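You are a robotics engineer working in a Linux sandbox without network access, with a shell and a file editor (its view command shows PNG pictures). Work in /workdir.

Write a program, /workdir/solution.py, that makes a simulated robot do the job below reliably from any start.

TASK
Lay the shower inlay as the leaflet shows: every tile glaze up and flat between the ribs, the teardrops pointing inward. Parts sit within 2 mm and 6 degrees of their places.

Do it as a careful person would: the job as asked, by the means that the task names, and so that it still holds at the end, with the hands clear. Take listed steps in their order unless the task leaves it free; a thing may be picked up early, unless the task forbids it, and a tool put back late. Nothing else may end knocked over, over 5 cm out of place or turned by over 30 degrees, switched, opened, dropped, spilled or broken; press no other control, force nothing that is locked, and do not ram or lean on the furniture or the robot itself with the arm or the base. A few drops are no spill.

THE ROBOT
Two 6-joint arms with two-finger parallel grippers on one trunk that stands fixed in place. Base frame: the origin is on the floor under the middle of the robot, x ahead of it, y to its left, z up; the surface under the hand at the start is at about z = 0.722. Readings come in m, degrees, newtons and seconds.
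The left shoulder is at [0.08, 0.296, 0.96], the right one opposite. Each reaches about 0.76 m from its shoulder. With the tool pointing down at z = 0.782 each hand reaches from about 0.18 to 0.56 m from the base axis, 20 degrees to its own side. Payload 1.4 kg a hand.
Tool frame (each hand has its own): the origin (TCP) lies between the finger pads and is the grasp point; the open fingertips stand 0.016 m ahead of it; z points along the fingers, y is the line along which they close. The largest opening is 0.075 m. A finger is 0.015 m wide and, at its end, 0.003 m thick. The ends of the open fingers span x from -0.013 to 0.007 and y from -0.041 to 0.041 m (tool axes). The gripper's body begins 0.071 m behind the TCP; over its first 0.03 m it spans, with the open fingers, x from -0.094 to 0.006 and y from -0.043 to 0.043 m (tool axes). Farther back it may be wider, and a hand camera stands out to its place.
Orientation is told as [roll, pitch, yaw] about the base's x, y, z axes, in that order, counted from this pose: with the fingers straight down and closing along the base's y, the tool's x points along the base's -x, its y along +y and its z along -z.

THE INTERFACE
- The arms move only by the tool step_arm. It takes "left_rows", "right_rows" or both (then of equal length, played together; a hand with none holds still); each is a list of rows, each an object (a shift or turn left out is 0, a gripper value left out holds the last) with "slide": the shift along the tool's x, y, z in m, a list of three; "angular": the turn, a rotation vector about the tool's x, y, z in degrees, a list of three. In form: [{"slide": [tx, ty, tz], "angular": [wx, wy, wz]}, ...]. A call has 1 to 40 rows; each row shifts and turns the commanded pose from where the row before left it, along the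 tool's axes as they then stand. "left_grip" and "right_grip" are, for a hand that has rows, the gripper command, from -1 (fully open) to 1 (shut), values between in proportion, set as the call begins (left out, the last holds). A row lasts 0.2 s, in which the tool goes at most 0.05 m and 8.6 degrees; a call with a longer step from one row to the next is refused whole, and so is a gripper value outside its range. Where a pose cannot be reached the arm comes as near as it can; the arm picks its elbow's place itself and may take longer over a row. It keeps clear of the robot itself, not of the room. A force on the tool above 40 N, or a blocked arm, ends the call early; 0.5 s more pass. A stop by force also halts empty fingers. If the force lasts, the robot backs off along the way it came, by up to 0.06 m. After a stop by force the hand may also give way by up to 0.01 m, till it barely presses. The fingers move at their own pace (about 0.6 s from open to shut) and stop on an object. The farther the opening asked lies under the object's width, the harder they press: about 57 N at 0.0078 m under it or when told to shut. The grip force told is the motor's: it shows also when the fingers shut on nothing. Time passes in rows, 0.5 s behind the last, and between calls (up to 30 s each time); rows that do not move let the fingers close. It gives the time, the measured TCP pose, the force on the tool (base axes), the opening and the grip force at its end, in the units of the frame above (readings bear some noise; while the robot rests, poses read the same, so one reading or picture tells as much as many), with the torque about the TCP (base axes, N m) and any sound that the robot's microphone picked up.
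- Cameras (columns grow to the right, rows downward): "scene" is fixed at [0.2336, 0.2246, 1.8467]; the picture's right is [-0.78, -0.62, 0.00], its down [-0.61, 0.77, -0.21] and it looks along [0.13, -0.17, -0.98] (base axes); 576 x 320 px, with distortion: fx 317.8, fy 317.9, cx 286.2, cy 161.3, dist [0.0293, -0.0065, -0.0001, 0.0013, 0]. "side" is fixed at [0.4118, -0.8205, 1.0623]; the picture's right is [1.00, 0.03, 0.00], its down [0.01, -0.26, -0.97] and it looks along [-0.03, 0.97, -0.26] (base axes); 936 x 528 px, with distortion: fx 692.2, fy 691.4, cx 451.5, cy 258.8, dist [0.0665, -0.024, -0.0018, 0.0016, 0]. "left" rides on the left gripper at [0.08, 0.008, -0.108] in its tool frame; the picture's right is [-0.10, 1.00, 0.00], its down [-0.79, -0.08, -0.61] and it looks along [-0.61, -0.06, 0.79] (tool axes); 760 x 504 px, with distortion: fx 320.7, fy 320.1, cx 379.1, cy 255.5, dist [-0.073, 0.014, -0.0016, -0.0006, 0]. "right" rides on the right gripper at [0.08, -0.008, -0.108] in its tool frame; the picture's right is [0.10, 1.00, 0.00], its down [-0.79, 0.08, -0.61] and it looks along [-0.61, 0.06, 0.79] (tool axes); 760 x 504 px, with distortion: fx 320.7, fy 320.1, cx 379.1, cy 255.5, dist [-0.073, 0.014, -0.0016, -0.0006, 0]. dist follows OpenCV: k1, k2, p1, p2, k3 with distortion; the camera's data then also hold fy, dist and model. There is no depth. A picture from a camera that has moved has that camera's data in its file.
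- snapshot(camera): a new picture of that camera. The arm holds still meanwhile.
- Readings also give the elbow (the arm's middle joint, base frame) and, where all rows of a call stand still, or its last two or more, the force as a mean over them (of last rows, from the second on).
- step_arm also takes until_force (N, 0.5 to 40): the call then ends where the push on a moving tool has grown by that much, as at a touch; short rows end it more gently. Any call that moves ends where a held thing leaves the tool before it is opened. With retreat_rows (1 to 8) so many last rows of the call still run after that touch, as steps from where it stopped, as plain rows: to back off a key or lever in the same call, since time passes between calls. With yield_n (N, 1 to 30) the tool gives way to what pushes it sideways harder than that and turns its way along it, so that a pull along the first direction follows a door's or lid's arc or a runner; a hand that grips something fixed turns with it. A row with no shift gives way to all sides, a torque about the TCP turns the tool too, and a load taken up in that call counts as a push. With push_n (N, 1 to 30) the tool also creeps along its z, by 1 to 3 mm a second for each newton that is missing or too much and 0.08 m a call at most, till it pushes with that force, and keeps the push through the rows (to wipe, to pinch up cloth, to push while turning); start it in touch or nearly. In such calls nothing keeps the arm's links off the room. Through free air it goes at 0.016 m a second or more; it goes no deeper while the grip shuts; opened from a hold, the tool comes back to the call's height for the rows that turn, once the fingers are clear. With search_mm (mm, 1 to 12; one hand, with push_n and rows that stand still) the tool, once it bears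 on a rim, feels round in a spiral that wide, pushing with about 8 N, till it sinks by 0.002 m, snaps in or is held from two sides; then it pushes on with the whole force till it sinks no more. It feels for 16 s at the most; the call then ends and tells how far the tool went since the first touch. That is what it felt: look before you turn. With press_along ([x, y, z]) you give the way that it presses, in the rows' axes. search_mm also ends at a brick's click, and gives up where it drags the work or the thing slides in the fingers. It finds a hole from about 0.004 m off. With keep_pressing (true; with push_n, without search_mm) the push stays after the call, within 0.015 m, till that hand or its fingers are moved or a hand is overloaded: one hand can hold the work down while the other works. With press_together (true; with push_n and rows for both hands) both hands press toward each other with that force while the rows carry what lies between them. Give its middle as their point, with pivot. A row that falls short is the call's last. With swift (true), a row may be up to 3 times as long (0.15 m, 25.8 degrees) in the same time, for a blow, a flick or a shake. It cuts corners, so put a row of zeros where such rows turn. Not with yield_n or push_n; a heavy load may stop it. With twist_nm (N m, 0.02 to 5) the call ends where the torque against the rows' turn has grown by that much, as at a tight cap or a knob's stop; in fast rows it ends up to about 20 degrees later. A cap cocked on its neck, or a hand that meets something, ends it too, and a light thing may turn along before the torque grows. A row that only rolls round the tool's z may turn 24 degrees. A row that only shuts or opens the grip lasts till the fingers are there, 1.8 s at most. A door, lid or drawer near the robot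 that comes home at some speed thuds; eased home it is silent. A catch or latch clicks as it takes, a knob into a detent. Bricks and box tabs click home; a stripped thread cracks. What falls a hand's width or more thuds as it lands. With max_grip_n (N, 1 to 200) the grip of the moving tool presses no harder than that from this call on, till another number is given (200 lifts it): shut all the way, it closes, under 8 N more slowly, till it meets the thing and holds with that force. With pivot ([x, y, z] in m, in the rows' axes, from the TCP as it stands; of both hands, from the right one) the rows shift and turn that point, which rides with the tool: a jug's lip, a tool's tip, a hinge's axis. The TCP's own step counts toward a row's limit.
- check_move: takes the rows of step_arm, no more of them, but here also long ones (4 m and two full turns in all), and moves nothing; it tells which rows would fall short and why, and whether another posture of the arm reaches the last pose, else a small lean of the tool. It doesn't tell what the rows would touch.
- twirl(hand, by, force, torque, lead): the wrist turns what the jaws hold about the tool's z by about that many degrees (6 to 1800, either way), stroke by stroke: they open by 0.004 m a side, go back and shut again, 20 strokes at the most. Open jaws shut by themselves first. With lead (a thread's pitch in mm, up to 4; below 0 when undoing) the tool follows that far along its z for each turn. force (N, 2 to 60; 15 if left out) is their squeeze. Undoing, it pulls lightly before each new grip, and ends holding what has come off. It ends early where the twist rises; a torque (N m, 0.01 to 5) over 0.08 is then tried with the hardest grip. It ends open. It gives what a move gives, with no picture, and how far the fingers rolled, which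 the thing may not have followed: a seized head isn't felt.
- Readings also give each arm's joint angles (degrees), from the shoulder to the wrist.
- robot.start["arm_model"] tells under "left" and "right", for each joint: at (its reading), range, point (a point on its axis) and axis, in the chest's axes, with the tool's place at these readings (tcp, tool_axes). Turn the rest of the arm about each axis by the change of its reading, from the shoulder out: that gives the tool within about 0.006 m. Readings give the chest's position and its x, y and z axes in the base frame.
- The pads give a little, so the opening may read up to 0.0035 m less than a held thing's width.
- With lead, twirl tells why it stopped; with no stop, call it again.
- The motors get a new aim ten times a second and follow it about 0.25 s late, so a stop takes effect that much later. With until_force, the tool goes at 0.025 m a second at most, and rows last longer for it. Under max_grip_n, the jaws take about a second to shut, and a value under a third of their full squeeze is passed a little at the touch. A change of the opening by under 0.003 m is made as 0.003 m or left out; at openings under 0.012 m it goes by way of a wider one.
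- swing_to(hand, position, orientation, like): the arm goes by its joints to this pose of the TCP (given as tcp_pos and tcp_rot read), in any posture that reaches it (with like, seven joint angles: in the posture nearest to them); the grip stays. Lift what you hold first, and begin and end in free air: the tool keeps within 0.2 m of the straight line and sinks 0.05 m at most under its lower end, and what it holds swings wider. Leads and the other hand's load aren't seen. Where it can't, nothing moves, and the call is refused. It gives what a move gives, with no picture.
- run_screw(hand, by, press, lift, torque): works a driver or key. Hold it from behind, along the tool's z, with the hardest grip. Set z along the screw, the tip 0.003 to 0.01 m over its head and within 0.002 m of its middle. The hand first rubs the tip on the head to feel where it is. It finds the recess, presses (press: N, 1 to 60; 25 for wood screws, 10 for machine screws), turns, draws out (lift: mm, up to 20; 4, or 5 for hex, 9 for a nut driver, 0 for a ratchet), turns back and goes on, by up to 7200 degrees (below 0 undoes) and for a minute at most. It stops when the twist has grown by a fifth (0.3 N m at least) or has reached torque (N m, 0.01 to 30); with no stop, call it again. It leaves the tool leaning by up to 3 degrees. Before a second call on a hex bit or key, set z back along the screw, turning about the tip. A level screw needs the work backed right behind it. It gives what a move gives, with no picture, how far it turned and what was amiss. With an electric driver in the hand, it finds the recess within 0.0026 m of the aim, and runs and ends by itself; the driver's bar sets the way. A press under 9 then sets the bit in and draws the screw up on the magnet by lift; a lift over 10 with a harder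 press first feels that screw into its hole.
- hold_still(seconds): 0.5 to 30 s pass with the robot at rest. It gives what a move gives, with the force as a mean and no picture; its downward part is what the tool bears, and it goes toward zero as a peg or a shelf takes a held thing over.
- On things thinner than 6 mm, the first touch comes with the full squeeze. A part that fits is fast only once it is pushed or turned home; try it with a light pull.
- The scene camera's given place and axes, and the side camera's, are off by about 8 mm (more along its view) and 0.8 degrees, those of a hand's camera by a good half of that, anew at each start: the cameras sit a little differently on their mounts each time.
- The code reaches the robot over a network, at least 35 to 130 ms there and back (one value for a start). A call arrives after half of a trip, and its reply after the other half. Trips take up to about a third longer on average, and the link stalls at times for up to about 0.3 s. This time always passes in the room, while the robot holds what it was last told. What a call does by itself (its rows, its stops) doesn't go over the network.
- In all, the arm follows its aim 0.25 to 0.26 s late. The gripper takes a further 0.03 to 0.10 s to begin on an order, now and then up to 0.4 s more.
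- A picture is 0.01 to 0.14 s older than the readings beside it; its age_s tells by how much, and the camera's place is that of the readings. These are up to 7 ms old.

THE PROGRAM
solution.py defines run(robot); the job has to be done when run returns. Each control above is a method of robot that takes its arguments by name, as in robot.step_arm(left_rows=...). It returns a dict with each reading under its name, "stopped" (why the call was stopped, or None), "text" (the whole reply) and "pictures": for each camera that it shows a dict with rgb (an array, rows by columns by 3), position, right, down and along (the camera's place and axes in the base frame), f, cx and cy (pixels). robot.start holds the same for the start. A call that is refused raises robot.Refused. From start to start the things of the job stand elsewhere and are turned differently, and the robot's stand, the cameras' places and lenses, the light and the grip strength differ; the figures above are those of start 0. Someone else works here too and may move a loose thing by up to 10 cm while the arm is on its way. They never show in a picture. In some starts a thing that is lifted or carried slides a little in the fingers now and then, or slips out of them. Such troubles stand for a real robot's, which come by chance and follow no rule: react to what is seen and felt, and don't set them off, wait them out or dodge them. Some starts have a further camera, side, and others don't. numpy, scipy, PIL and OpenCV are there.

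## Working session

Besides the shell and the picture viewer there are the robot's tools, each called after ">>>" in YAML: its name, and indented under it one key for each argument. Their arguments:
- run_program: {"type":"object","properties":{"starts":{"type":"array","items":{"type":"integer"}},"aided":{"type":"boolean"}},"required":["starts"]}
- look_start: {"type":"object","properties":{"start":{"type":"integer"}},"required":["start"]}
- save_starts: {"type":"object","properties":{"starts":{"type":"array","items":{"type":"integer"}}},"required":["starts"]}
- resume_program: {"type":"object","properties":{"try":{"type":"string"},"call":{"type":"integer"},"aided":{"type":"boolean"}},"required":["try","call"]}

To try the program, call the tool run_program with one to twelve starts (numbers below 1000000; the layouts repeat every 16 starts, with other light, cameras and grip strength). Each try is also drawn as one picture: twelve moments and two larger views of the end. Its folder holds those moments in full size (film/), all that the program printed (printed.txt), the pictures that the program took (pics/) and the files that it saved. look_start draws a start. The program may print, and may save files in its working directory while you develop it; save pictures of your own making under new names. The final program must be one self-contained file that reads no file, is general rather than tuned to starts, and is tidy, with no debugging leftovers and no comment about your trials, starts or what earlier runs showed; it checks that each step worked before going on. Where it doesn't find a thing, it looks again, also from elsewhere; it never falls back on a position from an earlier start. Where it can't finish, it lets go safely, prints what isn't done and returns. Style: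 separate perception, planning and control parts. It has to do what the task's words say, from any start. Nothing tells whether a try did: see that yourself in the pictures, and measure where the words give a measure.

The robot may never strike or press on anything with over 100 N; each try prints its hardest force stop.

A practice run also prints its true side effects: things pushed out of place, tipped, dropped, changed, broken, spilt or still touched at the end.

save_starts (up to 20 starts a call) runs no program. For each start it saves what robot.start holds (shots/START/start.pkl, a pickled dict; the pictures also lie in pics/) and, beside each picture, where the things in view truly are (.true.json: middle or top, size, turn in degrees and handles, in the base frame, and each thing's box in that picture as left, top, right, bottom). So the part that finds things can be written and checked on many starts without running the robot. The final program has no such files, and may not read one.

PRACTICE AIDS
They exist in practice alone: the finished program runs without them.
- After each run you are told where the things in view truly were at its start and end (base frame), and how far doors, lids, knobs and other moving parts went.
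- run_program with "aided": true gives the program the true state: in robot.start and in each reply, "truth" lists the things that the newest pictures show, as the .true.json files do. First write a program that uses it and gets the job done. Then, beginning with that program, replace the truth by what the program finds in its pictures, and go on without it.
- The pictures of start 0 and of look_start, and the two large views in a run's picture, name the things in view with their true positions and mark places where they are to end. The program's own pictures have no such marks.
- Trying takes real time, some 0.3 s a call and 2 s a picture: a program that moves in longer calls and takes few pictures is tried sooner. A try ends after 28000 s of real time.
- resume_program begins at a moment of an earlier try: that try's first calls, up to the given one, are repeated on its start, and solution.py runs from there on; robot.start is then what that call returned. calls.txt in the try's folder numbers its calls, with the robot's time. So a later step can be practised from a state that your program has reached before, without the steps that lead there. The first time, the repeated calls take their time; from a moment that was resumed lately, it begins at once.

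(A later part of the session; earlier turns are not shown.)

```bash
cd /workdir && cat src/30_vision.py
```

```text
# ======================================================================================
# Perception: pictures and edge fits
# ======================================================================================

OPPONENT = np.array([[0.2, 0.2, 0.2], [0.7, -0.7, 0.0], [0.3, 0.3, -0.6]], np.float32)
TONES = np.array(list(COLOURS.values())) @ OPPONENT.T
GLAZES = [MATERIALS.index(kind) for kind in SHAPES]


def camera_pose(picture):
    u, _, vt = np.linalg.svd(np.c_[picture["right"], picture["down"], picture["along"]])
    return pose(u @ vt, picture["position"])


def pick_pixels(image, pixels):
    pixels = pixels.astype(np.float32)
    return cv2.remap(image, pixels, None, cv2.INTER_CUBIC, borderMode=cv2.BORDER_REPLICATE)


def tints(rgb):
    """Logarithms of red over green, of blue over green and of green."""
    red, green, blue = np.moveaxis(np.log(np.maximum(rgb, 0, dtype=np.float32) + 8), -1, 0)
    return np.stack([red - green, blue - green, green], -1)


def wood_tint(rgb):
    samples, tint = tints(rgb), tints(np.array(COLOURS["wood"]))
    for width in (0.15, 0.12, 0.1, 0.08):
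        near = samples[norm(samples[:, :2] - tint[:2]) < width]
        tint = np.median(near, axis=0) if len(near) > 200 else tint
    return tint


def finger_outlines(opening):
    return [(FINGER + [0, opening / 2, 0]) * [1, side, 1] for side in (-1, 1)]


class View:
    """A hand camera's picture, with the hand's pose and how uncertain that pose is."""

    def __init__(self, picture, hand, covariance, mount, opening):
        self.rgb = np.asarray(picture["rgb"])
        self.tones = cv2.GaussianBlur(self.rgb.astype(np.float32) @ OPPONENT.T, (0, 0), 0.6)
        self.focal = np.array([picture["f"], picture.get("fy", picture["f"])])
        self.centre = np.array([picture["cx"], picture["cy"]])
        self.distortion = list(picture.get("dist", [0] * 4))[:4]
        self.hand, self.covariance = hand, covariance
        self.mount, self.opening = mount, opening
        self.free = self._beside_gripper()
        self.wood = wood_tint(self.rgb[::6, ::6][self.free[::6, ::6]])
        self.sure = self.on_tray = False
        self.surprise, self.bodies = 0.0, []

    def camera(self):
        return self.hand @ self.mount

    def project(self, points):
        """Pixels of points given in the camera's frame."""
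        k1, k2, p1, p2 = self.distortion
        depth = np.maximum(points[..., 2], 1e-3)
        x, y = np.clip(points[..., 0] / depth, -2, 2), np.clip(points[..., 1] / depth, -2, 2)
        r = x * x + y * y
        gain = 1 + r * (k1 + r * k2) + 2 * (p1 * y + p2 * x)
        return np.stack([x * gain + p2 * r, y * gain + p1 * r], -1) * self.focal + self.centre

    def pixels_of(self, points):
        return self.project(apply(invert(self.camera()), points))

    def is_free(self, pixels):
        last = np.array(self.free.shape[::-1]) - 1
        index = np.clip(np.round(pixels).astype(int), 0, last)
        return self.free[index[..., 1], index[..., 0]]

    def tints_at(self, points):
        """The tints, less the wood's, at a list of points, and which of these points show."""
        pixels = self.pixels_of(points)
        return tints(pick_pixels(self.rgb, pixels[:, None])[:, 0]) - self.wood, self.is_free(pixels)

    def _beside_gripper(self):
        covered = np.zeros(self.rgb.shape[:2], np.uint8)
        covered[[0, -1]] = covered[:, [0, -1]] = 1
        half = max(self.opening / 2 + 25 * MM, 50 * MM)
        body = np.array([[-4 * MM, -half, 70 * MM], [-4 * MM, half, 70 * MM],
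                         [60 * MM, half, 110 * MM], [60 * MM, -half, 110 * MM]])
        for outline in finger_outlines(self.opening) + [body]:
            if outline is not body:
                outline = np.r_[outline, outline[[-1, 0]] + [50 * MM, 0, 35 * MM]]
            pixels = self.project(apply(invert(self.mount), outline))
            cv2.fillPoly(covered, [np.round(pixels).astype(np.int32)], 1)
        return cv2.dilate(covered, cv2.getStructuringElement(cv2.MORPH_ELLIPSE, (7, 7))) == 0


def first_hits(solids, directions):
    """For rays (x, y, 1) from the camera: the index of the nearest solid, or -1, and its depth."""
    order = np.argsort(directions[:, 0])
    rays = np.c_[directions[order], np.ones(len(order))]
    across = rays[:, 0].copy()
    depth, hit = np.full(len(rays), np.inf), np.full(len(rays), -1)
    for number, (solid, frame) in enumerate(solids):
        corners = apply(frame, solid.corners)
        if corners[:, 2].max() < 0.01:
            continue
        outline = corners[:, :2] / np.maximum(corners[:, 2:], 1e-3)
        low, high = outline.min(0), outline.max(0)
        first, last = np.searchsorted(across, (low[0], high[0]))
        down = rays[first:last, 1]
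        near = first + np.flatnonzero((down >= low[1]) & (down <= high[1]))
        if not len(near):
            continue
        normals = solid.planes[:, :3] @ frame[:3, :3].T
        slope = normals @ rays[near].T + 1e-12
        reach = (normals @ frame[:3, 3] - solid.planes[:, 3])[:, None] / slope
        enter = np.where(slope < 0, reach, 0).max(0)
        closer = (enter < np.where(slope > 0, reach, np.inf).min(0)) & (enter < depth[near])
        depth[near[closer]], hit[near[closer]] = enter[closer], number
    hit[order], depth[order] = hit.copy(), depth.copy()
    return hit, depth


def solids_of(bodies, camera):
    frames = [invert(camera) @ body.pose for body in bodies]
    return [(solid, frame) for body, frame in zip(bodies, frames) for solid in body.model.solids]


def materials_of(solids, hit):
    return np.array([solid.material for solid, _ in solids] + [MATERIALS.index("wood")])[hit]


class Edges:
    """The points at which the fitted bodies should show an edge in a view."""

    STEP = 3.0
    PROBES = np.array([-1.6, -0.3, 0.5, 2.0])

    def __init__(self, view, fitted, others):
        bodies = list(fitted) + list(others)
        solids = solids_of(bodies, view.camera())
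        first = np.cumsum([0] + [len(body.model.solids) for body in bodies])
        rows = np.concatenate([self._outline(view, body.model, solids[first[k]][1], k, first[k])
                               for k, body in enumerate(fitted)])
        probes = rows[:, 6:8] + self.PROBES[:, None, None] * rows[:, 8:10] / view.focal[0]
        hit = first_hits(solids, probes.reshape(-1, 2))[0].reshape(4, -1)
        material = materials_of(solids, hit)
        rimmed = np.isin(material[1], GLAZES) & (hit[2] == hit[1] - 1)
        clean = ((hit[1] == rows[:, 11]) & (material[0] == material[1])
                 & (material[1] != material[2]) & ((material[2] == material[3]) | rimmed))
        rows = rows[clean]
        self.points, self.tangents, self.outward = rows[:, :3], rows[:, 3:6], rows[:, 8:10]
        self.owner, _, self.edge = rows[:, 10:].astype(int).T
        self.inside, self.outside = material[1::2, clean]

    def _outline(self, view, model, frame, owner, first):
        sight = invert(frame)[:3, 3] - model.points
        rim = np.flatnonzero((sight * model.left).sum(1) * (sight * model.right).sum(1) < 0)
        points = apply(frame, model.points[rim])
        tangents = model.tangents[rim] @ frame[:3, :3].T
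        pixels = view.project(points)
        scale = norm(view.project(points + tangents * MM) - pixels) / MM + 1e-9
        stride = np.clip(np.round(self.STEP / scale / model.SPACING), 1, 99)
        keep = ((points[:, 2] > 0.02) & view.is_free(pixels) & (model.rank[rim] % stride == 0)
                & (model.to_corner[rim] * scale > 1.8))
        rim, points, tangents = rim[keep], points[keep], tangents[keep]
        normal = np.cross(points, tangents)
        bulge = (model.left[rim] + model.right[rim]) @ frame[:3, :3].T
        outward = unit(normal[:, :2]) * np.sign((normal * bulge).sum(1))[:, None]
        return np.c_[points, tangents, points[:, :2] / points[:, 2:], outward,
                     np.full(len(rim), owner), first + model.solid[rim], model.edge[rim]]

    def place(self, frames, vectors, shifted=True):
        """Carry each point or direction by the frame of the body that it belongs to."""
        own = np.array(frames)[self.owner]
        return np.einsum("nij,nj->ni", own[:, :3, :3], vectors) + own[:, :3, 3] * shifted


def search_edges(view, pixels, normals, contrast, reach):
    """How far along each normal a step of the given colour contrast lies, and how clear it is."""
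    steps = np.arange(-reach - 1.5, reach + 1.51, 0.5)
    line = pixels[:, None] + steps[:, None] * normals[:, None]
    along = (normals @ [[0, 1], [-1, 0]])[:, None]
    profile = sum(pick_pixels(view.tones, line + k * along) for k in (-1, 0, 1)) / 3
    level = np.einsum("ntc,nc->nt", profile, unit(contrast))
    fall = level[:, :-4] - level[:, 4:]
    before, here, after = fall[:, :-2], fall[:, 1:-1], fall[:, 2:]
    steps = steps[3:-3]
    merit = here * (here >= before) * (here >= after) * np.exp(-0.5 * (steps / reach) ** 2)
    best = np.arange(len(pixels)), merit.argmax(1)
    bend = np.minimum(before[best] - 2 * here[best] + after[best], -1e-6)
    offset = steps[best[1]] + np.clip(0.25 * (before[best] - after[best]) / bend, -0.5, 0.5)
    clarity = np.clip((here[best] / np.maximum(norm(contrast), 30) - 0.08) / 0.22, 0, 1)
    return offset, clarity * (merit.max(1) > 0)


def match_edges(view, edges, pixels, normals, reach):
    """Search for a model's edges. A glaze may shine, and what lies beside it may be in shadow."""
    inside, outside = TONES[edges.inside], TONES[edges.outside]
    glazed, on_wood = np.isin(edges.inside, GLAZES), edges.outside == MATERIALS.index("wood")
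    within, beyond = pick_pixels(view.tones, pixels + np.multiply.outer((-reach - 1.5, reach + 1.5), normals))
    inside[glazed] = within[glazed]
    outside[glazed & on_wood] *= np.clip(beyond[:, :1] / outside[:, :1], 0.2, 1.4)[glazed & on_wood]
    offset, clarity = search_edges(view, pixels, normals, inside - outside, reach)
    near = np.flatnonzero(glazed & ~on_wood)
    if len(near):
        shadow, depth = search_edges(view, pixels[near], normals[near], (inside - outside / 4)[near], reach)
        better = (depth > clarity[near] + 0.3) | (depth > 0.7) & (np.abs(shadow) < np.abs(offset[near]) - 0.5)
        offset[near[better]], clarity[near[better]] = shadow[better], depth[better]
    return pixels + offset[:, None] * normals, clarity


def pixel_gradient(view, points, normals):
    base = view.project(points)
    return np.stack([((view.project(points + 1e-6 * axis) - base) * normals).sum(1) * 1e6
                     for axis in np.eye(3)], 1)


def fit(view, bodies, others=(), reaches=(6, 4, 2.5, 2), hold_camera=False):
    """Move the hand and the bodies, each within its spread, till their edges meet the picture's.

    The unknowns are the hand's twist and, for each body, its twist and an offset in pixels
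    that takes up the blur. Sets each body's score: the share of its edges that was found, in
    which a short edge counts as much as a long one.
    """
    count = 6 + 7 * len(bodies)
    prior = np.zeros((count, count))
    prior[:6, :6] = np.eye(6) * 1e14 if hold_camera else np.linalg.inv(view.covariance)
    for k, body in enumerate(bodies):
        deviation = np.r_[np.full(6, 1e-7) if body.spread is None else body.spread, 0.2]
        block = slice(6 + 7 * k, 13 + 7 * k)
        axes = np.eye(7)
        axes[:3, :3] = axes[3:6, 3:6] = (view.hand if body.in_hand else body.pose)[:3, :3]
        prior[block, block] = axes @ np.diag(deviation ** -2.0) @ axes.T
        body.score, body.seen = 0.0, 0
    hand_before, poses_before = view.hand, [body.pose for body in bodies]
    free = np.array([not body.in_hand for body in bodies])
    state, edges = np.zeros(count), None
    for turn, reach in enumerate(reaches):
        if turn % 2 == 0:
            edges = Edges(view, bodies, others)
        if len(edges.owner) < 4:
            return
        frames = [invert(view.camera()) @ body.pose for body in bodies]
        if turn % 2 == 0:
            local = edges.place(invert(frames), edges.points)
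            tangents = edges.tangents
        points = edges.place(frames, local)
        pixels = view.project(points)
        normals = unit(view.project(points + 1e-5 * tangents) - pixels) @ [[0, 1], [-1, 0]]
        normals *= np.sign((normals * edges.outward).sum(1))[:, None]
        found, clarity = match_edges(view, edges, pixels, normals, reach)
        for step in range(4):
            camera = view.camera()
            world = edges.place([body.pose for body in bodies], local)
            points = apply(invert(camera), world)
            miss = ((found - view.project(points)) * normals).sum(1) - state[12::7][edges.owner]
            weight = clarity / (1 + (miss / max(0.5, 0.5 * reach * 0.6 ** step)) ** 2)
            slope = pixel_gradient(view, points, normals) @ camera[:3, :3].T
            origins = np.array([body.pose[:3, 3] for body in bodies])[edges.owner]
            by_hand = -np.c_[np.cross(world - view.hand[:3, 3], slope), slope]
            by_body = np.c_[np.cross(world - origins, slope), slope, np.ones(len(miss))]
            jacobian = np.c_[by_hand * free[edges.owner, None], by_body]
            normal, pull = prior.copy(), -prior @ state
            for k in np.unique(edges.owner):
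                own = edges.owner == k
                index = np.r_[:6, 6 + 7 * k:13 + 7 * k]
                weighted = jacobian[own].T * weight[own]
                normal[np.ix_(index, index)] += weighted @ jacobian[own]
                pull[index] += weighted @ miss[own]
            state += np.linalg.solve(normal, pull)
            view.hand = displace(hand_before, state[:6])
            for k, body in enumerate(bodies):
                body.pose = displace(poses_before[k], state[6 + 7 * k:])
                if body.in_hand:
                    body.pose = view.hand @ invert(hand_before) @ body.pose
    if not hold_camera:
        view.covariance = np.linalg.inv(normal)[:6, :6]
    for k, body in enumerate(bodies):
        own = edges.owner == k
        share = np.minimum(6 / np.bincount(edges.edge[own])[edges.edge[own]], 1)
        body.seen = own.sum()
        body.score = (clarity * (np.abs(miss) < 1))[own] @ share / max(share.sum(), 1)


def finger_points(opening):
    """Points along both fingers' outlines, and the outlines' directions there."""
    points, tangents = [], []
    for side, outline in zip((-1, 1), finger_outlines(opening)):
        for start, end, count in zip(outline, outline[1:], (18, 5, 2, 10, 14)):
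            part = np.arange(1, count + 1)[:, None] / (count + 1)
            points.append(start + part * (end - start))
            tangents.append(np.tile(side * (end - start), (count, 1)))
    return np.concatenate(points), unit(np.concatenate(tangents))


def find_mount(views):
    """The camera's pose on the hand, from the fingers' outlines at several openings."""
    def outline(view, frame):
        points, tangents = finger_points(view.opening)
        seen = apply(frame, points)
        pixels = view.project(seen)
        along = view.project(apply(frame, points + 1e-5 * tangents)) - pixels
        return seen, pixels, unit(along) @ [[0, -1], [1, 0]]

    nominal = invert(views[0].mount)
    lateral, depth = np.arange(-14, 14.1, 1) * MM, np.arange(-32, 32.1, 2) * MM
    grid = np.array(list(itertools.product(lateral, lateral, depth)))
    merit = 0
    for view in views:
        seen, _, normals = outline(view, nominal)
        light = cv2.GaussianBlur(np.minimum(view.tones[..., 0], 70), (0, 0), 1.5)
        pixels = view.project(seen[::2] + grid[:, None]).astype(np.float32)
        for axis, gradient in enumerate(np.gradient(light)[::-1]):
            merit = merit + cv2.remap(gradient, pixels, None, cv2.INTER_LINEAR) @ normals[::2, axis]
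    state = np.r_[0, 0, 0, grid[merit.argmax()]]
    prior = np.diag(np.r_[[0.5 * DEG] * 3, [8 * MM] * 3] ** -2.0)
    for reach in (4, 3, 3, 2, 2, 2):
        frame = displace(nominal, state)
        normal, pull, hits = prior.copy(), -prior @ state, []
        for view in views:
            seen, pixels, normals = outline(view, frame)
            darker = np.tile([-40.0, 0, 0], (len(seen), 1))
            miss, clarity = search_edges(view, pixels, normals, darker, reach)
            slope = pixel_gradient(view, seen, normals)
            jacobian = np.c_[np.cross(seen - frame[:3, 3], slope), slope]
            weighted = jacobian.T * 4 * clarity / (1 + (2 * miss / reach) ** 2)
            normal += weighted @ jacobian
            pull += weighted @ miss
            hits.append(clarity * (np.abs(miss) < 0.8))
        state += np.linalg.solve(normal, pull)
    return invert(displace(nominal, state)), np.mean(hits)
```

```bash
cd /workdir && cat src/40_detect.py src/42_strays.py
```

```text
# ======================================================================================
# Perception: finding things
# ======================================================================================

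class TopView:
    """A view redrawn as seen from above on a level plane; rows run along x, columns along y."""

    def __init__(self, view, height, step, radius=0.42):
        camera = view.camera()
        above = camera[2, 3] - height
        radius = min(radius, 2.6 * above)
        self.height, self.step, self.corner = height, step, camera[:2, 3] - radius
        line = np.arange(0, 2 * radius, step, dtype=np.float32) - np.float32(radius)
        x, y = np.meshgrid(line, line, indexing="ij")
        sight = np.stack([x, y, np.full_like(x, -above)], -1) @ camera[:3, :3].astype(np.float32)
        pixels = view.project(sight)
        self.valid = view.is_free(pixels) & (sight[..., 2] > 0.02) & (np.hypot(x, y) < radius)
        self.rgb = pick_pixels(cv2.GaussianBlur(view.rgb, (0, 0), 0.8), pixels).astype(np.float32)
        self.tints = tints(self.rgb) - view.wood

    def point(self, cell):
        return self.corner + np.asarray(cell) * self.step

    def cell(self, point):
        return (np.asarray(point)[..., :2] - self.corner) / self.step


def disc(diameter):
    return cv2.getStructuringElement(cv2.MORPH_ELLIPSE, (diameter, diameter))


def tray_stencil(yaw, scale, step):
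    half, fine = int(0.17 / step), 4
    image = np.zeros(((2 * half + 1) * fine,) * 2, np.float32)
    for solid in TRAY_MODEL.solids:
        if solid.edges:
            cells = (solid.corners @ attitude(yaw).T)[:, 1::-1] * scale / step + half + 0.5
            cv2.fillConvexPoly(image, cv2.convexHull((cells * fine).astype(np.int32)), 1.0)
    image = cv2.resize(image, None, fx=1 / fine, fy=1 / fine, interpolation=cv2.INTER_AREA)
    image = cv2.GaussianBlur(image, (0, 0), 1.0)
    return unit((image - image.mean()).ravel()).reshape(image.shape)


def guess_trays(view):
    """Likely poses of the tray, from the thin coloured lines of its ribs and rim."""
    top = TopView(view, FLOOR + RIDGE, MM)
    tones = top.rgb @ OPPONENT.T
    lines = cv2.morphologyEx(norm(tones[..., 1:]), cv2.MORPH_TOPHAT, disc(11))
    lines = np.minimum(lines, 30) * cv2.erode(top.valid.astype(np.uint8), disc(7))
    lines = cv2.resize(lines, None, fx=0.5, fy=0.5, interpolation=cv2.INTER_AREA)
    margin = int(0.17 / (2 * MM))
    lines = np.pad(cv2.GaussianBlur(lines, (0, 0), 1.0), margin)
    eye, guesses = view.camera()[:3, 3], []
    for yaw, scale in itertools.product(np.arange(-90, 90, 4.5) * DEG, (0.94, 1, 1.06)):
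        match = cv2.matchTemplate(lines, tray_stencil(yaw, scale, 2 * MM), cv2.TM_CCORR)
        cell = np.array(np.unravel_index(match.argmax(), match.shape))
        middle = eye + (np.r_[top.point(2 * cell + 0.5), FLOOR] - eye) / scale
        guesses.append((match.max(), flat(*middle, yaw)))
    return [where for _, where in sorted(guesses, key=lambda guess: -guess[0])[:4]]


def peaks(merit, floor, apart):
    best = (merit > floor) & (merit == cv2.dilate(merit, np.ones((apart, apart))))
    cells = np.argwhere(best)
    return cells[np.argsort(-merit[best])][:14]


def guess_tiles(top):
    """Shapes and rough poses of patches that have a tile's size and lie on bare wood."""
    tint = top.tints
    unlike = np.clip((norm(tint[..., :2]) - 0.08) / 0.1, 0, 1)
    unlike = np.maximum(unlike, np.clip((-tint[..., 2] - 0.7) / 0.3, 0, 1)) * top.valid

    def share(image, kernel):
        kernel = kernel.astype(np.float32) / kernel.sum()
        seen = cv2.filter2D(top.valid.astype(np.float32), -1, kernel, borderType=0)
        total = cv2.filter2D(image.astype(np.float32), -1, kernel, borderType=0)
        return total / np.maximum(seen, 1e-3), seen

    guesses = []
    for shape, bright in (("octagon", 0), ("dot", 1)):
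        size = SIZES[shape][0]
        line = np.arange(-int(0.9 * size / top.step) - 3, int(0.9 * size / top.step) + 4) * top.step
        radius = np.hypot(*np.meshgrid(line, line))
        ring = (radius > 0.55 * size + 4 * MM) & (radius < 0.55 * size + 12 * MM)
        inside, seen = share(unlike, radius < 0.5 * size)
        merit = (inside - share(unlike, ring)[0]) * (seen > 0.7)
        guesses += [(shape, top.point(cell), None) for cell in peaks(merit, 0.42, 13)]
    green = ((tint[..., 0] < -0.3) & (tint[..., 1] < 0.1 - 0.25 * tint[..., 0]) & top.valid)
    count, labels, stats, _ = cv2.connectedComponentsWithStats(green.astype(np.uint8))
    for label in np.flatnonzero(stats[:, cv2.CC_STAT_AREA] * top.step ** 2 > 600 * MM ** 2):
        points = top.point(np.argwhere(labels == label))
        axes = np.linalg.svd(points - points.mean(0), full_matrices=False)[2]
        low, high = np.percentile(points @ axes.T, (0.3, 99.7), axis=0)
        length, width = high - low
        if width < 24 * MM and 55 * MM < length < 250 * MM:
            guesses.append(("strip", (low + high) / 2 @ axes, np.arctan2(axes[0, 1], axes[0, 0])))
    return guesses


def face_tints(view, tile, points):
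    """The tints at points of a tile's glaze, and which of these points show."""
    return view.tints_at(apply(tile.pose, np.c_[points, np.full(len(points), tile.height)]))


def circle(radius, count=48):
    angle = np.linspace(0, 2 * np.pi, count, endpoint=False)
    return radius * np.c_[np.cos(angle), np.sin(angle)]


def glaze_kind(view, tile):
    """Which glaze a tile has, by its tint beside the wood's; glare only makes it paler."""
    points = circle(5 * MM if tile.shape == "dot" else 0.41 * tile.width) * [tile.length / tile.width, 1]
    tint, shows = face_tints(view, tile, points)
    if shows.mean() < (0.15 if tile.shape == "strip" else 0.4):
        return None
    redder, bluer, lighter = np.median(tint[shows], axis=0)
    if tile.shape == "strip":
        return "green" if redder < -0.15 and bluer < 0.18 else None
    if tile.shape == "dot":
        if bluer < -0.1 and lighter > -0.4:
            return "yellow"
        return "black" if -0.35 < redder < 0.05 and 0.08 < bluer < 0.55 and lighter < 0.1 else None
    if redder > 0.05:
        return "red"
    if bluer > 0.5 or drop_heading(view, tile) is not None:
        return "blue"
    return "white" if lighter > 0 and bluer > 0.1 and shows.mean() > 0.6 else None


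def drop_heading(view, tile):
    """The turn from a blue tile's x to its teardrop's tip, or None where that is unclear."""
    points = np.concatenate([circle(radius) for radius in np.arange(4, 23, 2) * MM])
    tint, shows = face_tints(view, tile, points)
    if shows.mean() < 0.6:
        return None
    turns, matches = np.arange(8) * 45 * DEG, []
    for turn in turns:
        x, y = (points[shows] @ attitude(turn)[:2, :2]).T / MM
        drop = (np.hypot(x + 8.5, y) < 12) | ((x > -4) & (np.abs(y) < 0.445 * (21 - x)))
        matches.append(np.corrcoef(drop, -tint[shows, 1])[0, 1])
    second, best = np.sort(matches)[-2:]
    return turns[np.argmax(matches)] if best > max(0.7, second + 0.1) else None


def outline_yaw(view, tile):
    """The turn about the vertical at which the glaze's outline meets the strongest edges."""
    rim = side_points(tile.shape, 7, 0.4 * MM).reshape(-1, 2)
    turns = np.arange(12) / 12 * 2 * np.pi / SYMMETRY[tile.shape]
    merits = []
    for turn in turns:
        frame = tile.pose @ flat(0, 0, tile.height, turn)
        sides = [view.pixels_of(apply(frame, np.c_[rim + side * unit(rim), 0 * rim[:, 0]]))
                 for side in (-1.2 * MM, 1.2 * MM)]
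        inner, outer = pick_pixels(view.tones, np.array(sides))
        merits.append((norm(inner - outer) * view.is_free(sides[1])).sum())
    return turns[np.argmax(merits)]


def lies_on_wood(view, tile):
    """Whether enough of the tile shows, with bare wood on every side that shows."""
    rim, least = side_points(tile.shape, 10), {"dot": 0.8, "octagon": 0.5, "strip": 0.15}[tile.shape]
    if face_tints(view, tile, rim.reshape(-1, 2))[1].mean() < least:
        return False
    bare = []
    for side in rim:
        around = prism(side + 13 * MM * unit(side.mean(0)), 0, tile.height)
        tint, shows = view.tints_at(apply(tile.pose, around))
        like = (norm(tint[:, :2]) < 0.16).reshape(2, -1).any(0)[shows.reshape(2, -1).all(0)]
        bare.append(like.mean() if len(like) > 2 else 1.0)
    return min(bare[1::2]) > 0.3 if tile.shape == "strip" else np.mean(bare) > 0.4


def slide_to_end(view, tile):
    """How far along its length a strip has to slide to meet its ends, or None if neither shows."""
    half, beyond = round(tile.length / 2 / MM), 7
    line = np.arange(-3 * half, 3 * half + 1) * MM
    tint, shows = face_tints(view, tile, np.c_[line, 0 * line])
    glazed = np.clip((np.minimum(-0.2, 0.05 - tint[:, 1]) - tint[:, 0]) / 0.05, -1, 1) * shows
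    window = np.pad(np.ones(2 * half + 1), beyond, constant_values=-1)
    best = np.argmax(np.correlate(glazed, window, "valid"))
    covered = glazed[best:best + len(window)] * window
    ends = covered[:2 * beyond].mean(), covered[-2 * beyond:].mean()
    return line[best + beyond + half] if max(ends) > 0.55 and min(ends) > -0.1 else None


def find_tiles(view, tray):
    """The tiles that lie on the table in this view."""
    top = TopView(view, TABLE + 10 * MM, 2 * MM)
    eye, tiles = view.camera()[:3, 3], []
    for shape, point, yaw in guess_tiles(top):
        height = SIZES[shape][2]
        seen_at = 0.8 * height if yaw is None else height
        point = point + (eye[:2] - point) * (seen_at - 10 * MM) / (eye[2] - TABLE - 10 * MM)
        where = flat(*point, TABLE, yaw or 0.0)
        if (np.abs(invert(tray.pose) @ where)[:2, 3] < OUTER + 4 * MM).all():
            continue
        sample = {"strip": "green", "octagon": "white", "dot": "black"}[shape]
        tile = Tile(sample, where, spread(0.3, 10, 4, 0.3))
        fit(view, [tile], reaches=(5, 3), hold_camera=True)
        slide, turn = (0, outline_yaw(view, tile)) if yaw is None else (slide_to_end(view, tile), 0.0)
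        if slide is None:
            continue
        tile.pose = tile.pose @ flat(slide, 0, 0, turn)
        fit(view, [tile], reaches=(3, 2), hold_camera=True)
        least = 0.72 if shape == "dot" else 0.86
        if tile.score < least or tile.seen < 10 or not lies_on_wood(view, tile):
            continue
        kind = glaze_kind(view, tile)
        turn = drop_heading(view, tile) if kind == "blue" else 0.0
        if kind and turn is not None:
            tiles.append(Tile(kind, tile.pose @ flat(0, 0, 0, turn)))
            tiles[-1].score = tile.score
    kept = []
    for tile in sorted(tiles, key=lambda tile: (tile.shape == "dot", -tile.score)):
        if all(gap_between(tile.footprint(), other.footprint()) > -5 * MM for other in kept):
            kept.append(tile)
    return kept


# ======================================================================================
# Perception: tiles that lie on other things
# ======================================================================================

def surface(bodies, points):
    """The height of the uppermost thing at each point of the table."""
    far = 100.0
    above = pose(np.diag([1.0, -1, -1]), (0, 0, far))
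    depth = first_hits(solids_of(bodies, above), points[:, :2] * [1, -1] / (far - TABLE))[1]
    return np.maximum(far - depth, TABLE)


def lay_on(tile, bodies):
    """The pose in which a tile, let down where it is, comes to rest on these bodies."""
    underside = np.r_[face_grid(tile.shape, 0.9 * MM)[0], side_points(tile.shape, 50).reshape(-1, 2)]
    centre, along = tile.pose[:2, 3], tile.pose[:3, 0]
    where = flat(*centre, TABLE, np.arctan2(along[1], along[0]))
    for _ in range(2):
        points = carry_outline(where, underside)
        points = np.c_[points - centre, surface(bodies, points)]
        planes = ConvexHull(np.r_[points, [[0, 0, 0]]]).equations
        planes = planes[planes[:, 2] > 0.5]
        heights = -planes[:, 3] / planes[:, 2]
        up = planes[heights.argmin(), :3]
        side = unit(np.cross(up, along))
        where = pose(np.c_[np.cross(side, up), side, up], (*centre, heights.min()))
    return where


def misfits(view, guesses, bodies):
    """How badly each guess at a tile, and last no tile at all, explains the colours round its edge.

    Each guess splits the picture by what should show where; the right one leaves the parts most
    even. The figures are zero if the tile is out of view.
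    """
    first, camera = guesses[0], view.camera()
    spots, inside = face_grid(first.shape, (0.5 if first.shape == "dot" else 0.7) * MM, 5 * MM)
    spots = spots[inside < 5 * MM]
    points = apply(first.pose, np.c_[spots, np.full(len(spots), first.height)])
    tint, shows = view.tints_at(points)
    if shows.mean() < 0.25:
        return np.zeros(len(guesses) + 1)
    tint, rays = tint[shows], apply(invert(camera), points[shows])
    rays, solids = rays[:, :2] / rays[:, 2:], solids_of(bodies, camera)
    hit, depth = first_hits(solids, rays)
    behind, splits = materials_of(solids, hit), []
    for guess in guesses:
        own = solids_of([guess], camera)
        hit, near = first_hits(own, rays)
        splits.append(np.where(near < depth, np.where(hit == 1, -1, materials_of(own, hit)), behind))

    def unevenness(part):
        scatter = (np.abs(part - np.median(part, axis=0)).sum(0) + 1) / (len(part) + 5)
        return len(part) * np.log(scatter + [0.02, 0.02, 0.05]).sum()

    return np.array([sum(unevenness(tint[split == label]) for label in np.unique(split))
                     for split in splits + [behind]]) / len(spots)


class Seating:
    """Gathers from pictures whether a tile sits in its place, has just missed it or is not there."""

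    def __init__(self, kind, place, bodies):
        outline = tile_outline(SHAPES[kind])
        lever = norm(outline - np.roll(outline, 1, axis=0)).max() / 2

        def near(miss, shifts):
            changes = [shift(*way) for way in circle(miss, shifts)]
            changes += [flat(0, 0, 0, s * miss / lever) for s in (-1, 1)]
            return [Tile(kind, place @ change) for change in changes]

        self.place = place
        self.seated = [Tile(kind, place)] + near(0.5 * MM, 4)
        self.missed = [tile.twin(lay_on(tile, self._round(bodies)))
                       for tile in near(2.2 * MM, 8) + near(4.5 * MM, 8)]
        self.misfits, self.scores, self.turns, self.headings = 0.0, [], [], []

    def _round(self, bodies):
        return [body for body in bodies if norm((body.pose - self.place)[:2, 3]) > 8 * MM]

    def _nearest_miss(self):
        return self.missed[self.misfits[len(self.seated):-1].argmin()]

    def weigh(self, view):
        bodies = self._round(view.bodies)
        self.misfits += misfits(view, self.seated + self.missed, bodies) * view.on_tray
        tile = self.seated[0] if self.lead() > -0.12 else self._nearest_miss()
        tile = tile.twin(spread=spread(0.5, 6, 0.6, 0.4))
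        fit(view, [tile], bodies, reaches=(4, 3, 2.5, 2), hold_camera=True)
        if view.on_tray and tile.seen >= 12:
            self.scores.append(tile.score)
            self.turns.append(angles_of(invert(self.place) @ tile.pose)[0])
            self.headings.append(drop_heading(view, tile) if tile.kind == "blue" else None)

    def lead(self):
        """By how much a seated tile explains the pictures better than one that missed."""
        return self.misfits[len(self.seated):-1].min() - self.misfits[:len(self.seated)].min()

    def perched(self, least):
        """The tile as it rests on a rib, or None if it is square in its pocket with this lead."""
        turn = np.median(self.turns or [0.0])
        if self.lead() > -0.2 and abs(turn) > 3.7 * DEG:
            return self.seated[0].twin(self.place @ flat(0, 0, 2 * MM, turn))
        return self._nearest_miss() if self.lead() < least else None

    def is_there(self):
        return max(self.scores, default=0) > 0.5 and self.misfits[-1] > self.misfits[:-1].min() + 0.2

    def is_plain(self):
        return self.is_there() and not self.perched(0.15) and not self.wrong_turn()

    def wrong_turn(self):
        """By how much a teardrop points astray."""
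        return Counter(turn for turn in self.headings + [0.0] if turn is not None).most_common(1)[0][0]


def unexpected(view, top, materials):
    """For each cell: how much better its colour suits these materials than what should be there."""
    camera, palette = view.camera(), tints(np.array(list(COLOURS.values())))
    palette -= palette[MATERIALS.index("wood")]
    cells = np.argwhere(top.valid)
    rays = apply(invert(camera), np.c_[top.point(cells), np.full(len(cells), top.height)])
    solids, tint = solids_of(view.bodies, camera), top.tints[top.valid]
    known = materials_of(solids, first_hits(solids, rays[:, :2] / rays[:, 2:])[0])
    for material in np.flatnonzero(np.bincount(known) > 400):
        palette[material] = np.median(tint[known == material], axis=0)
    distances = norm((tint[:, None] - palette) * [1, 1, 0.4])
    nearest = distances[:, [MATERIALS.index(material) for material in materials]].min(1)
    evidence = np.zeros(top.valid.shape, np.float32)
    evidence[top.valid] = np.clip((distances[np.arange(len(known)), known] - nearest) / 0.12, -1, 1)
    return evidence


def guess_strays(view, top, kind, fallen):
    """Rough poses, on the top view's plane, of patches that have a tile's size and colour."""
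    shape = SHAPES[kind]
    evidence = unexpected(view, top, ["bare", "band"] if fallen else [kind])
    reach = int(SIZES[shape][0] / 2 / top.step) + 6
    cells = np.mgrid[-reach:reach + 1, -reach:reach + 1].transpose(1, 2, 0) * top.step
    yaws, merits = np.arange(60 if shape == "strip" else 1) * 3 * DEG, []
    for yaw in yaws:
        inside = depth_inside(tile_outline(shape), cells @ attitude(yaw)[:2, :2])
        face, ring = inside > 0, (inside < -3 * MM) & (inside > -9 * MM)
        merits.append(cv2.filter2D(evidence, -1, face / face.sum(), borderType=0)
                      - cv2.filter2D(np.maximum(evidence, 0), -1, ring / ring.sum(), borderType=0) / 2)
    merit, best = np.max(merits, axis=0), np.argmax(merits, axis=0)
    return [flat(*top.point(cell), top.height, yaws[best[tuple(cell)]])
            for cell in peaks(merit, 0.12, 15)[:3 if shape == "strip" else 6]]


def settle(view, tile):
    """Let a tile down on the things under it while its top keeps its place in the picture."""
    eye, top = view.camera()[:3, 3], apply(tile.pose, (0, 0, tile.height))
    for _ in range(2):
        tile.pose = lay_on(tile, view.bodies)
        now = apply(tile.pose, (0, 0, tile.height))
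        tile.pose = shift(*(eye + (top - eye) * (eye - now)[2] / (eye - top)[2] - now)) @ tile.pose


def fit_stray(view, tile):
    """Fit a tile that lies on other things, from a rough pose; gives how much it explains."""
    for reaches, deviation in (((7, 5, 4, 3), spread(2, 5, 4, 0.5)), ((4, 3, 2, 2), spread(2, 3, 2, 0.7))):
        settle(view, tile)
        tile.spread = deviation
        if tile.shape != "strip":
            tile.pose = tile.pose @ flat(0, 0, 0, outline_yaw(view, tile))
        fit(view, [tile], view.bodies, reaches=reaches, hold_camera=True)
    return np.diff(misfits(view, [tile], view.bodies))[0]


def find_stray(view, kind):
    """A tile of this kind that lies on the tray, on other tiles or on its side, or None."""
    top, found = TopView(view, FLOOR + 16 * MM, 2 * MM, radius=0.3), []
    strip = SHAPES[kind] == "strip"
    for fallen in (False, True)[:1 + strip]:
        for where, turn in itertools.product(guess_strays(view, top, kind, fallen), (0, np.pi)[:1 + fallen]):
            tile = Tile(kind, where, fallen=fallen)
            tile.pose = where @ flat(0, 0, -tile.height, turn)
            gain = fit_stray(view, tile)
            heading = drop_heading(view, tile) if kind == "blue" else 0.0
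            if (tile.score > (0.8 if strip else 0.72) and gain > 0.15 and share_in_view(view, tile) > 0.7
                    and heading is not None and (glaze_kind(view, tile) == kind) != fallen):
                tile.pose = tile.pose @ flat(0, 0, 0, heading)
                found.append((gain + tile.score, tile))
    return max(found, key=lambda pair: pair[0], default=(0, None))[1]
```

```bash
cd /workdir && cat src/45_world.py
```

```text
# ======================================================================================
# Perception: what is known of the table
# ======================================================================================

class Slot:
    """A place in the tray, the kind of tile that the leaflet puts there, and the tile that it has.

    Its state is "empty", "unsure" (not looked at since the tile was touched), "perched" (the
    tile rests on a rib) or "seated".
    """

    def __init__(self, kind, u, v, turn=0.0):
        self.kind, self.local = kind, flat(u, v, 0, turn)
        self.tile, self.state = None, "empty"
        self.nudges = self.failures = 0

    def __str__(self):
        return "{} tile at ({:.0f}, {:.0f}) mm in the tray".format(self.kind, *self.local[:2, 3] / MM)


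def leaflet_steps():
    signs = list(itertools.product((1, -1), repeat=2))
    return [
        [Slot("green", s * CHANNEL, 0, 90 * DEG) for s in (1, -1)],
        [Slot("red", 0, s * PITCH / 2) for s in (1, -1)],
        [Slot("white", 0, s * 1.5 * PITCH) for s in (1, -1)]
        + [Slot("white", s * PITCH, t * PITCH / 2) for s, t in signs],
        [Slot("blue", s * PITCH, t * 1.5 * PITCH, np.arctan2(-t, -s)) for s, t in signs],
        [Slot("black", s * PITCH / 2, t * PITCH, 45 * DEG) for s, t in signs]
        + [Slot("yellow", s * PITCH / 2, 0, 45 * DEG) for s in (1, -1)],
    ]


def share_in_view(view, tile):
    points = side_points(tile.shape, 8)[1::2].reshape(-1, 2)
    points = np.r_[points, points * 0.5]
    return face_tints(view, tile, points)[1].mean()


def sight_range(view, points):
    """The camera's distance from points, counted longer for a slanting sight."""
    sight = view.camera()[:3, 3] - points
    return norm(sight) ** 2 / np.maximum(sight[..., 2], 0.01)


def levelled(where, height=TABLE):
    return flat(*where[:2, 3], height, angles_of(where)[0])


def surprise(forecast, covariance, found):
    change = twist_between(forecast, found)
    return change @ np.linalg.solve(covariance, change)


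def overlap(one, other):
    return gap_between(one.footprint(), other.footprint()) < -3 * MM


def agree(bodies):
    """Whether a fair part of these bodies' edges was found in the picture."""
    found = sum(body.score * body.seen for body in bodies)
    return found > max(12, 0.4 * sum(body.seen for body in bodies))


class World:
    """The tray, its slots and the loose tiles, kept up to date from the hands' pictures."""

    LAID = spread(0.2, 0.5, 0.45, 0.15)
    LOOSE = spread(0.15, 2, 3, 0.15)
    ASTRAY = spread(1, 2, 2, 0.6)
    HELD = np.array([0.2 * DEG, 0.4 * DEG, 0.3 * DEG, 2 * MM, 0.3 * MM, 0.4 * MM])
    SLID = HELD * [2, 5, 1, 1.5, 1, 3]
    FRESH_STRIP = HELD * [1, 1, 1, 1, 1, 5]
    CELLS = np.array([(x, y, TABLE) for x in np.arange(0.2, 0.8, 0.04) for y in np.arange(-0.6, 0.61, 0.04)])
    NUDGES = 4
    MOVED = 80

    def __init__(self):
        self.tray, self.tray_lost = None, False
        self.loose, self.mirages, self.handled = [], [], set()
        self.steps = leaflet_steps()
        self.slots = [slot for step in self.steps for slot in step]
        self.doubt = np.zeros(len(self.CELLS))

    def having(self, state):
        return [slot for slot in self.slots if slot.state == state]

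    def missing(self):
        """The kinds of which fewer tiles are known than slots are left."""
        wanted = Counter(slot.kind for slot in self.having("empty"))
        return set(wanted - Counter(tile.kind for tile in self.loose))

    def stray(self):
        """The topmost of the wanted tiles that lie on the tray or on something else, or None."""
        kinds = [slot.kind for slot in self.having("empty")]
        strays = [tile for tile in self.loose if tile.kind in kinds and not tile.on_table()]
        return max(strays, key=Tile.top, default=None)

    def farthest(self):
        """The table is free of other things up to this far ahead."""
        return 0.56 if self.tray is None else self.tray.pose[0, 3] + 0.22

    def expect(self, slot):
        """Note that a tile should now sit in this slot."""
        slot.tile, slot.state = Tile(slot.kind, self.place_of(slot)), "unsure"

    def judge(self, slot, seating):
        """Note what the pictures have shown of a slot; a tile that has been nudged is doubted less."""
        perched, turn = seating.perched(0.02 - 0.05 * slot.nudges), seating.wrong_turn()
        tile = perched or seating.seated[0]
        if seating.is_there() and not turn and (not perched or slot.nudges < self.NUDGES):
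            slot.tile, slot.state = tile, "perched" if perched else "seated"
            return
        slot.tile, slot.state = None, "empty"
        slot.failures += 1
        if seating.is_there():
            self.loose.append(tile.twin(tile.pose @ flat(0, 0, 0, turn)))
        else:
            self.suspect(tile.middle(), 0.05, 5)

    def _add_stray(self, tile):
        """A tile that has only just missed a slot of its kind is perched there; any other is loose."""
        for slot in self.having("empty"):
            twin = tile.twin(turned_like(tile.pose, self.place_of(slot), tile.symmetry))
            offset = invert(self.place_of(slot)) @ twin.pose
            miss = norm(offset[:2, 3]) + abs(angles_of(offset)[0]) * tile.length / 2
            if slot.kind == tile.kind and miss < 8 * MM and slot.nudges < self.NUDGES and not tile.fallen:
                slot.tile, slot.state = twin, "perched"
                return
        self.loose.append(tile)

    def suspect(self, point, radius, weight=1.0):
        """Note that a tile may lie near this point."""
        self.doubt += weight * np.exp(-0.5 * (norm((self.CELLS - point)[:, :2]) / radius) ** 2)

    def least_known(self):
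        """The point round which a missing tile most likely lies; asking again gives another."""
        nearness = np.exp(-0.5 * (norm(self.CELLS[:, None] - self.CELLS) / 0.07) ** 2)
        self.doubt *= np.abs(self.CELLS[:, 0] - self.tray.pose[0, 3] - 0.05) < 0.21
        best = (nearness @ self.doubt).argmax()
        self.doubt *= 1 - 0.5 * nearness[best]
        return self.CELLS[best]

    def place_of(self, slot):
        return self.tray.pose @ slot.local

    def laid(self):
        return [slot.tile for slot in self.slots if slot.tile]

    def bodies(self):
        return [self.tray] + self.laid() + self.loose

    def find_tray(self, hand):
        """Find the tray wherever it lies; its first sighting sets the frame for both hands.

        The ribs repeat, so a pose's merit is the count of edge points found less those missed.
        """
        view = hand.view()
        start, covariance = view.hand, view.covariance

        def attempt(guess, reaches):
            tray = self.tray or Body(TRAY_MODEL, levelled(guess, FLOOR))
            view.hand = tray.pose @ invert(turned_like(guess, tray.pose, 2)) @ start
            view.covariance, marks = covariance, [tray] + [tile.twin() for tile in self.laid()]
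            fit(view, marks, reaches=reaches)
            merit = sum(mark.seen * (2 * mark.score - 1) for mark in marks)
            return merit, start @ invert(view.hand) @ tray.pose

        def best(guesses, reaches):
            return max((attempt(guess, reaches) for guess in guesses), key=lambda result: result[0])

        _, seen = best(guess_trays(view) + ([self.tray.pose] if self.tray else []), (12, 10, 8, 6, 4, 2.5))
        lattice = itertools.product((-PITCH, 0, PITCH), repeat=2)
        merit, seen = best([seen @ shift(u, v) for u, v in lattice], (3, 2))
        if merit < 480:
            return False
        if self.tray is None:
            self.tray = Body(TRAY_MODEL, levelled(seen, FLOOR))
            self.suspect(seen[:3, 3], 0.3)
        elif surprise(start, covariance, self.tray.pose @ invert(seen) @ start) > self.MOVED:
            self._move_tray(seen)
        attempt(seen, (3, 2))
        hand.calibration.learn(view)
        return True

    def _move_tray(self, seen):
        change = levelled(seen, FLOOR) @ invert(self.tray.pose)
        for body in [self.tray] + self.laid():
            body.pose = change @ body.pose

    def look(self, hand, search=False):
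        """Take a picture, and fit the hand, its load and the loose tiles to it."""
        view = hand.view()
        twins = self._locate(view, hand, (7, 5, 3, 2))
        if not view.sure or view.surprise > self.MOVED / 2:
            hand.wait()
            view = hand.view()
            twins = self._locate(view, hand, (7, 5, 3, 2))
        if not view.sure:
            twins = self._locate(view, hand, (16, 12, 9, 6, 4, 2.5))
        moved = view.on_tray and view.surprise > self.MOVED
        if moved:
            self._move_tray(hand.where() @ invert(view.hand) @ self.tray.pose)
            self._locate(view, hand, (7, 5, 3, 2))
        if view.sure:
            hand.calibration.learn(view)
        self.tray_lost = not view.on_tray and view.bodies[0].seen > 300
        if moved or self.tray_lost:
            raise Trouble("the tray is not where it was")
        if hand.load:
            self._follow_load(view, hand)
        for tile, twin in twins.items():
            tile.score = twin.score * view.sure * (twin.seen >= 8)
            if tile.score > 0.7 and sight_range(view, tile.middle()) < max(tile.range, 0.3):
                tile.pose = levelled(twin.pose) if tile.on_table() else twin.pose
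                tile.range = sight_range(view, tile.middle())
        if search:
            self._take_in(view, twins)
        return view

    def _locate(self, view, hand, reaches):
        """Fit the hand to the known things; gives the loose tiles in view with their fitted twins."""
        view.hand, view.covariance = forecast, covariance = hand.where(), hand.calibration.uncertainty()
        marks = [Body(TRAY_MODEL, self.tray.pose)]
        marks += [slot.tile.twin(spread=self.LAID if slot.state == "seated" else self.ASTRAY)
                  for slot in self.slots if slot.tile and share_in_view(view, slot.tile) > 0]
        twins = {tile: tile.twin(spread=self.LOOSE if tile.on_table() else self.ASTRAY)
                 for tile in self.loose if share_in_view(view, tile) > 0.2}
        view.bodies = bodies = marks + list(twins.values())
        if hand.load:
            hand.load.pose = view.hand @ hand.grip
        fit(view, bodies + [hand.load] * bool(hand.load), reaches=reaches)
        view.sure = agree(bodies)
        view.on_tray = view.sure and agree(marks)
        if not view.sure:
            view.hand, view.covariance = forecast, covariance
        view.surprise = surprise(forecast, covariance, view.hand)
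        return twins

    def _follow_load(self, view, hand):
        """Measure how a tile sits in the fingers: at the first look, and again if it has slid."""
        best, bonus = hand.load, 0.12 if hand.grip_seen else -1
        best.pose = view.hand @ hand.grip
        held = self.FRESH_STRIP if best.shape == "strip" and not hand.grip_seen else self.HELD
        for slide, deviation in [(0, held)] + [(slide * MM, self.SLID) for slide in (0, 4, -4, 9, -9)]:
            if best.score + bonus > 0.87:
                break
            twin = self._fit_load(view, best.twin(view.hand @ shift(slide) @ hand.grip, deviation))
            if twin.seen >= 8 and twin.score > best.score + bonus:
                best, bonus = twin, 0.12 * (deviation is held)
        slide = slide_to_end(view, best) if best.shape == "strip" else None
        if slide and abs(slide) > 2 * MM:
            twin = self._fit_load(view, best.twin(best.pose @ shift(slide), held))
            best = twin if twin.score > best.score + 0.03 else best
        hand.load.pose, hand.load.score = best.pose, best.score
        hand.grip, hand.grip_seen = invert(view.hand) @ best.pose, True

    def _fit_load(self, view, tile):
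        tile.in_hand = True
        fit(view, [tile], self.bodies(), reaches=(5, 4, 3, 2, 2, 2), hold_camera=True)
        return tile

    def _take_in(self, view, twins):
        """Drop the tiles that have left their places, and add or renew those that the view shows."""
        shows = [view.is_free(view.pixels_of(self.CELLS + [x, y, 0])) for x, y in circle(0.03, 4)]
        quality = np.clip((0.62 - sight_range(view, self.CELLS)) / 0.25, 0, 1)
        self.doubt *= 1 - 0.85 * np.all(shows, axis=0) * quality
        for tile, twin in twins.items():
            covered = tile.on_table() and (self.missing() & self.handled or self._under_stray(tile))
            if (tile.score < 0.45 and share_in_view(view, tile) > 0.7
                    and sight_range(view, tile.middle()) < 0.5 and not covered):
                self.lose(tile)
                view.bodies.remove(twin)
        for new in find_tiles(view, self.tray):
            new.pose = levelled(new.pose)
            new.range = sight_range(view, new.middle()) / max(share_in_view(view, new), 0.1)
            rivals = [tile for tile in self.loose if overlap(tile, new)]
            nearer = all(new.range < 1.2 * tile.range and tile.on_table() for tile in rivals)
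            if nearer and self._real(view, new):
                self.loose = [tile for tile in self.loose if tile not in rivals] + [new]
                view.bodies = [body for body in view.bodies if body not in map(twins.get, rivals)] + [new]
        for kind in self.missing() & self.handled if view.sure else ():
            stray = find_stray(view, kind)
            if stray and self._real(view, stray):
                self._add_stray(stray)

    def _under_stray(self, tile):
        return any(overlap(tile, other) for other in self.loose if not other.on_table())

    def _real(self, view, tile):
        """Whether a find is not a laid tile, the tape on the table's edge, or where the fingers met nothing."""
        top = apply(invert(view.camera()) @ tile.pose, [(0, 0, tile.height)])
        behind = first_hits(solids_of(self.laid(), view.camera()), top[:, :2] / top[:, 2:])[1] < top[:, 2]
        on_edge = tile.shape == "strip" and tile.footprint()[:, 0].max() < self.tray.pose[0, 3] - 0.12
        return not (behind[0] or on_edge or any(norm(tile.middle() - point) < 8 * MM for point in self.mirages))

    def lose(self, tile):
        self.loose = [other for other in self.loose if other is not tile]
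        self.suspect(tile.middle(), 0.07, 2)

    def nearest(self, tile, within):
        """The loose tile of the same kind that now lies where this one was, or None."""
        alike = [(norm(other.middle() - tile.middle()), k) for k, other in enumerate(self.loose)
                 if other.kind == tile.kind]
        return self.loose[min(alike)[1]] if alike and min(alike)[0] < within else None

    def obstacles(self, but=None):
        """Outlines and top heights of what stands on the table."""
        parts = [(TRAY_OUTLINE, RIDGE)] + [(outline, RIM) for outline in BARS + TRIANGLES]
        return ([(carry_outline(self.tray.pose, outline), FLOOR + height) for outline, height in parts]
                + [(tile.footprint(), tile.top()) for tile in self.loose + self.laid() if tile is not but])
```

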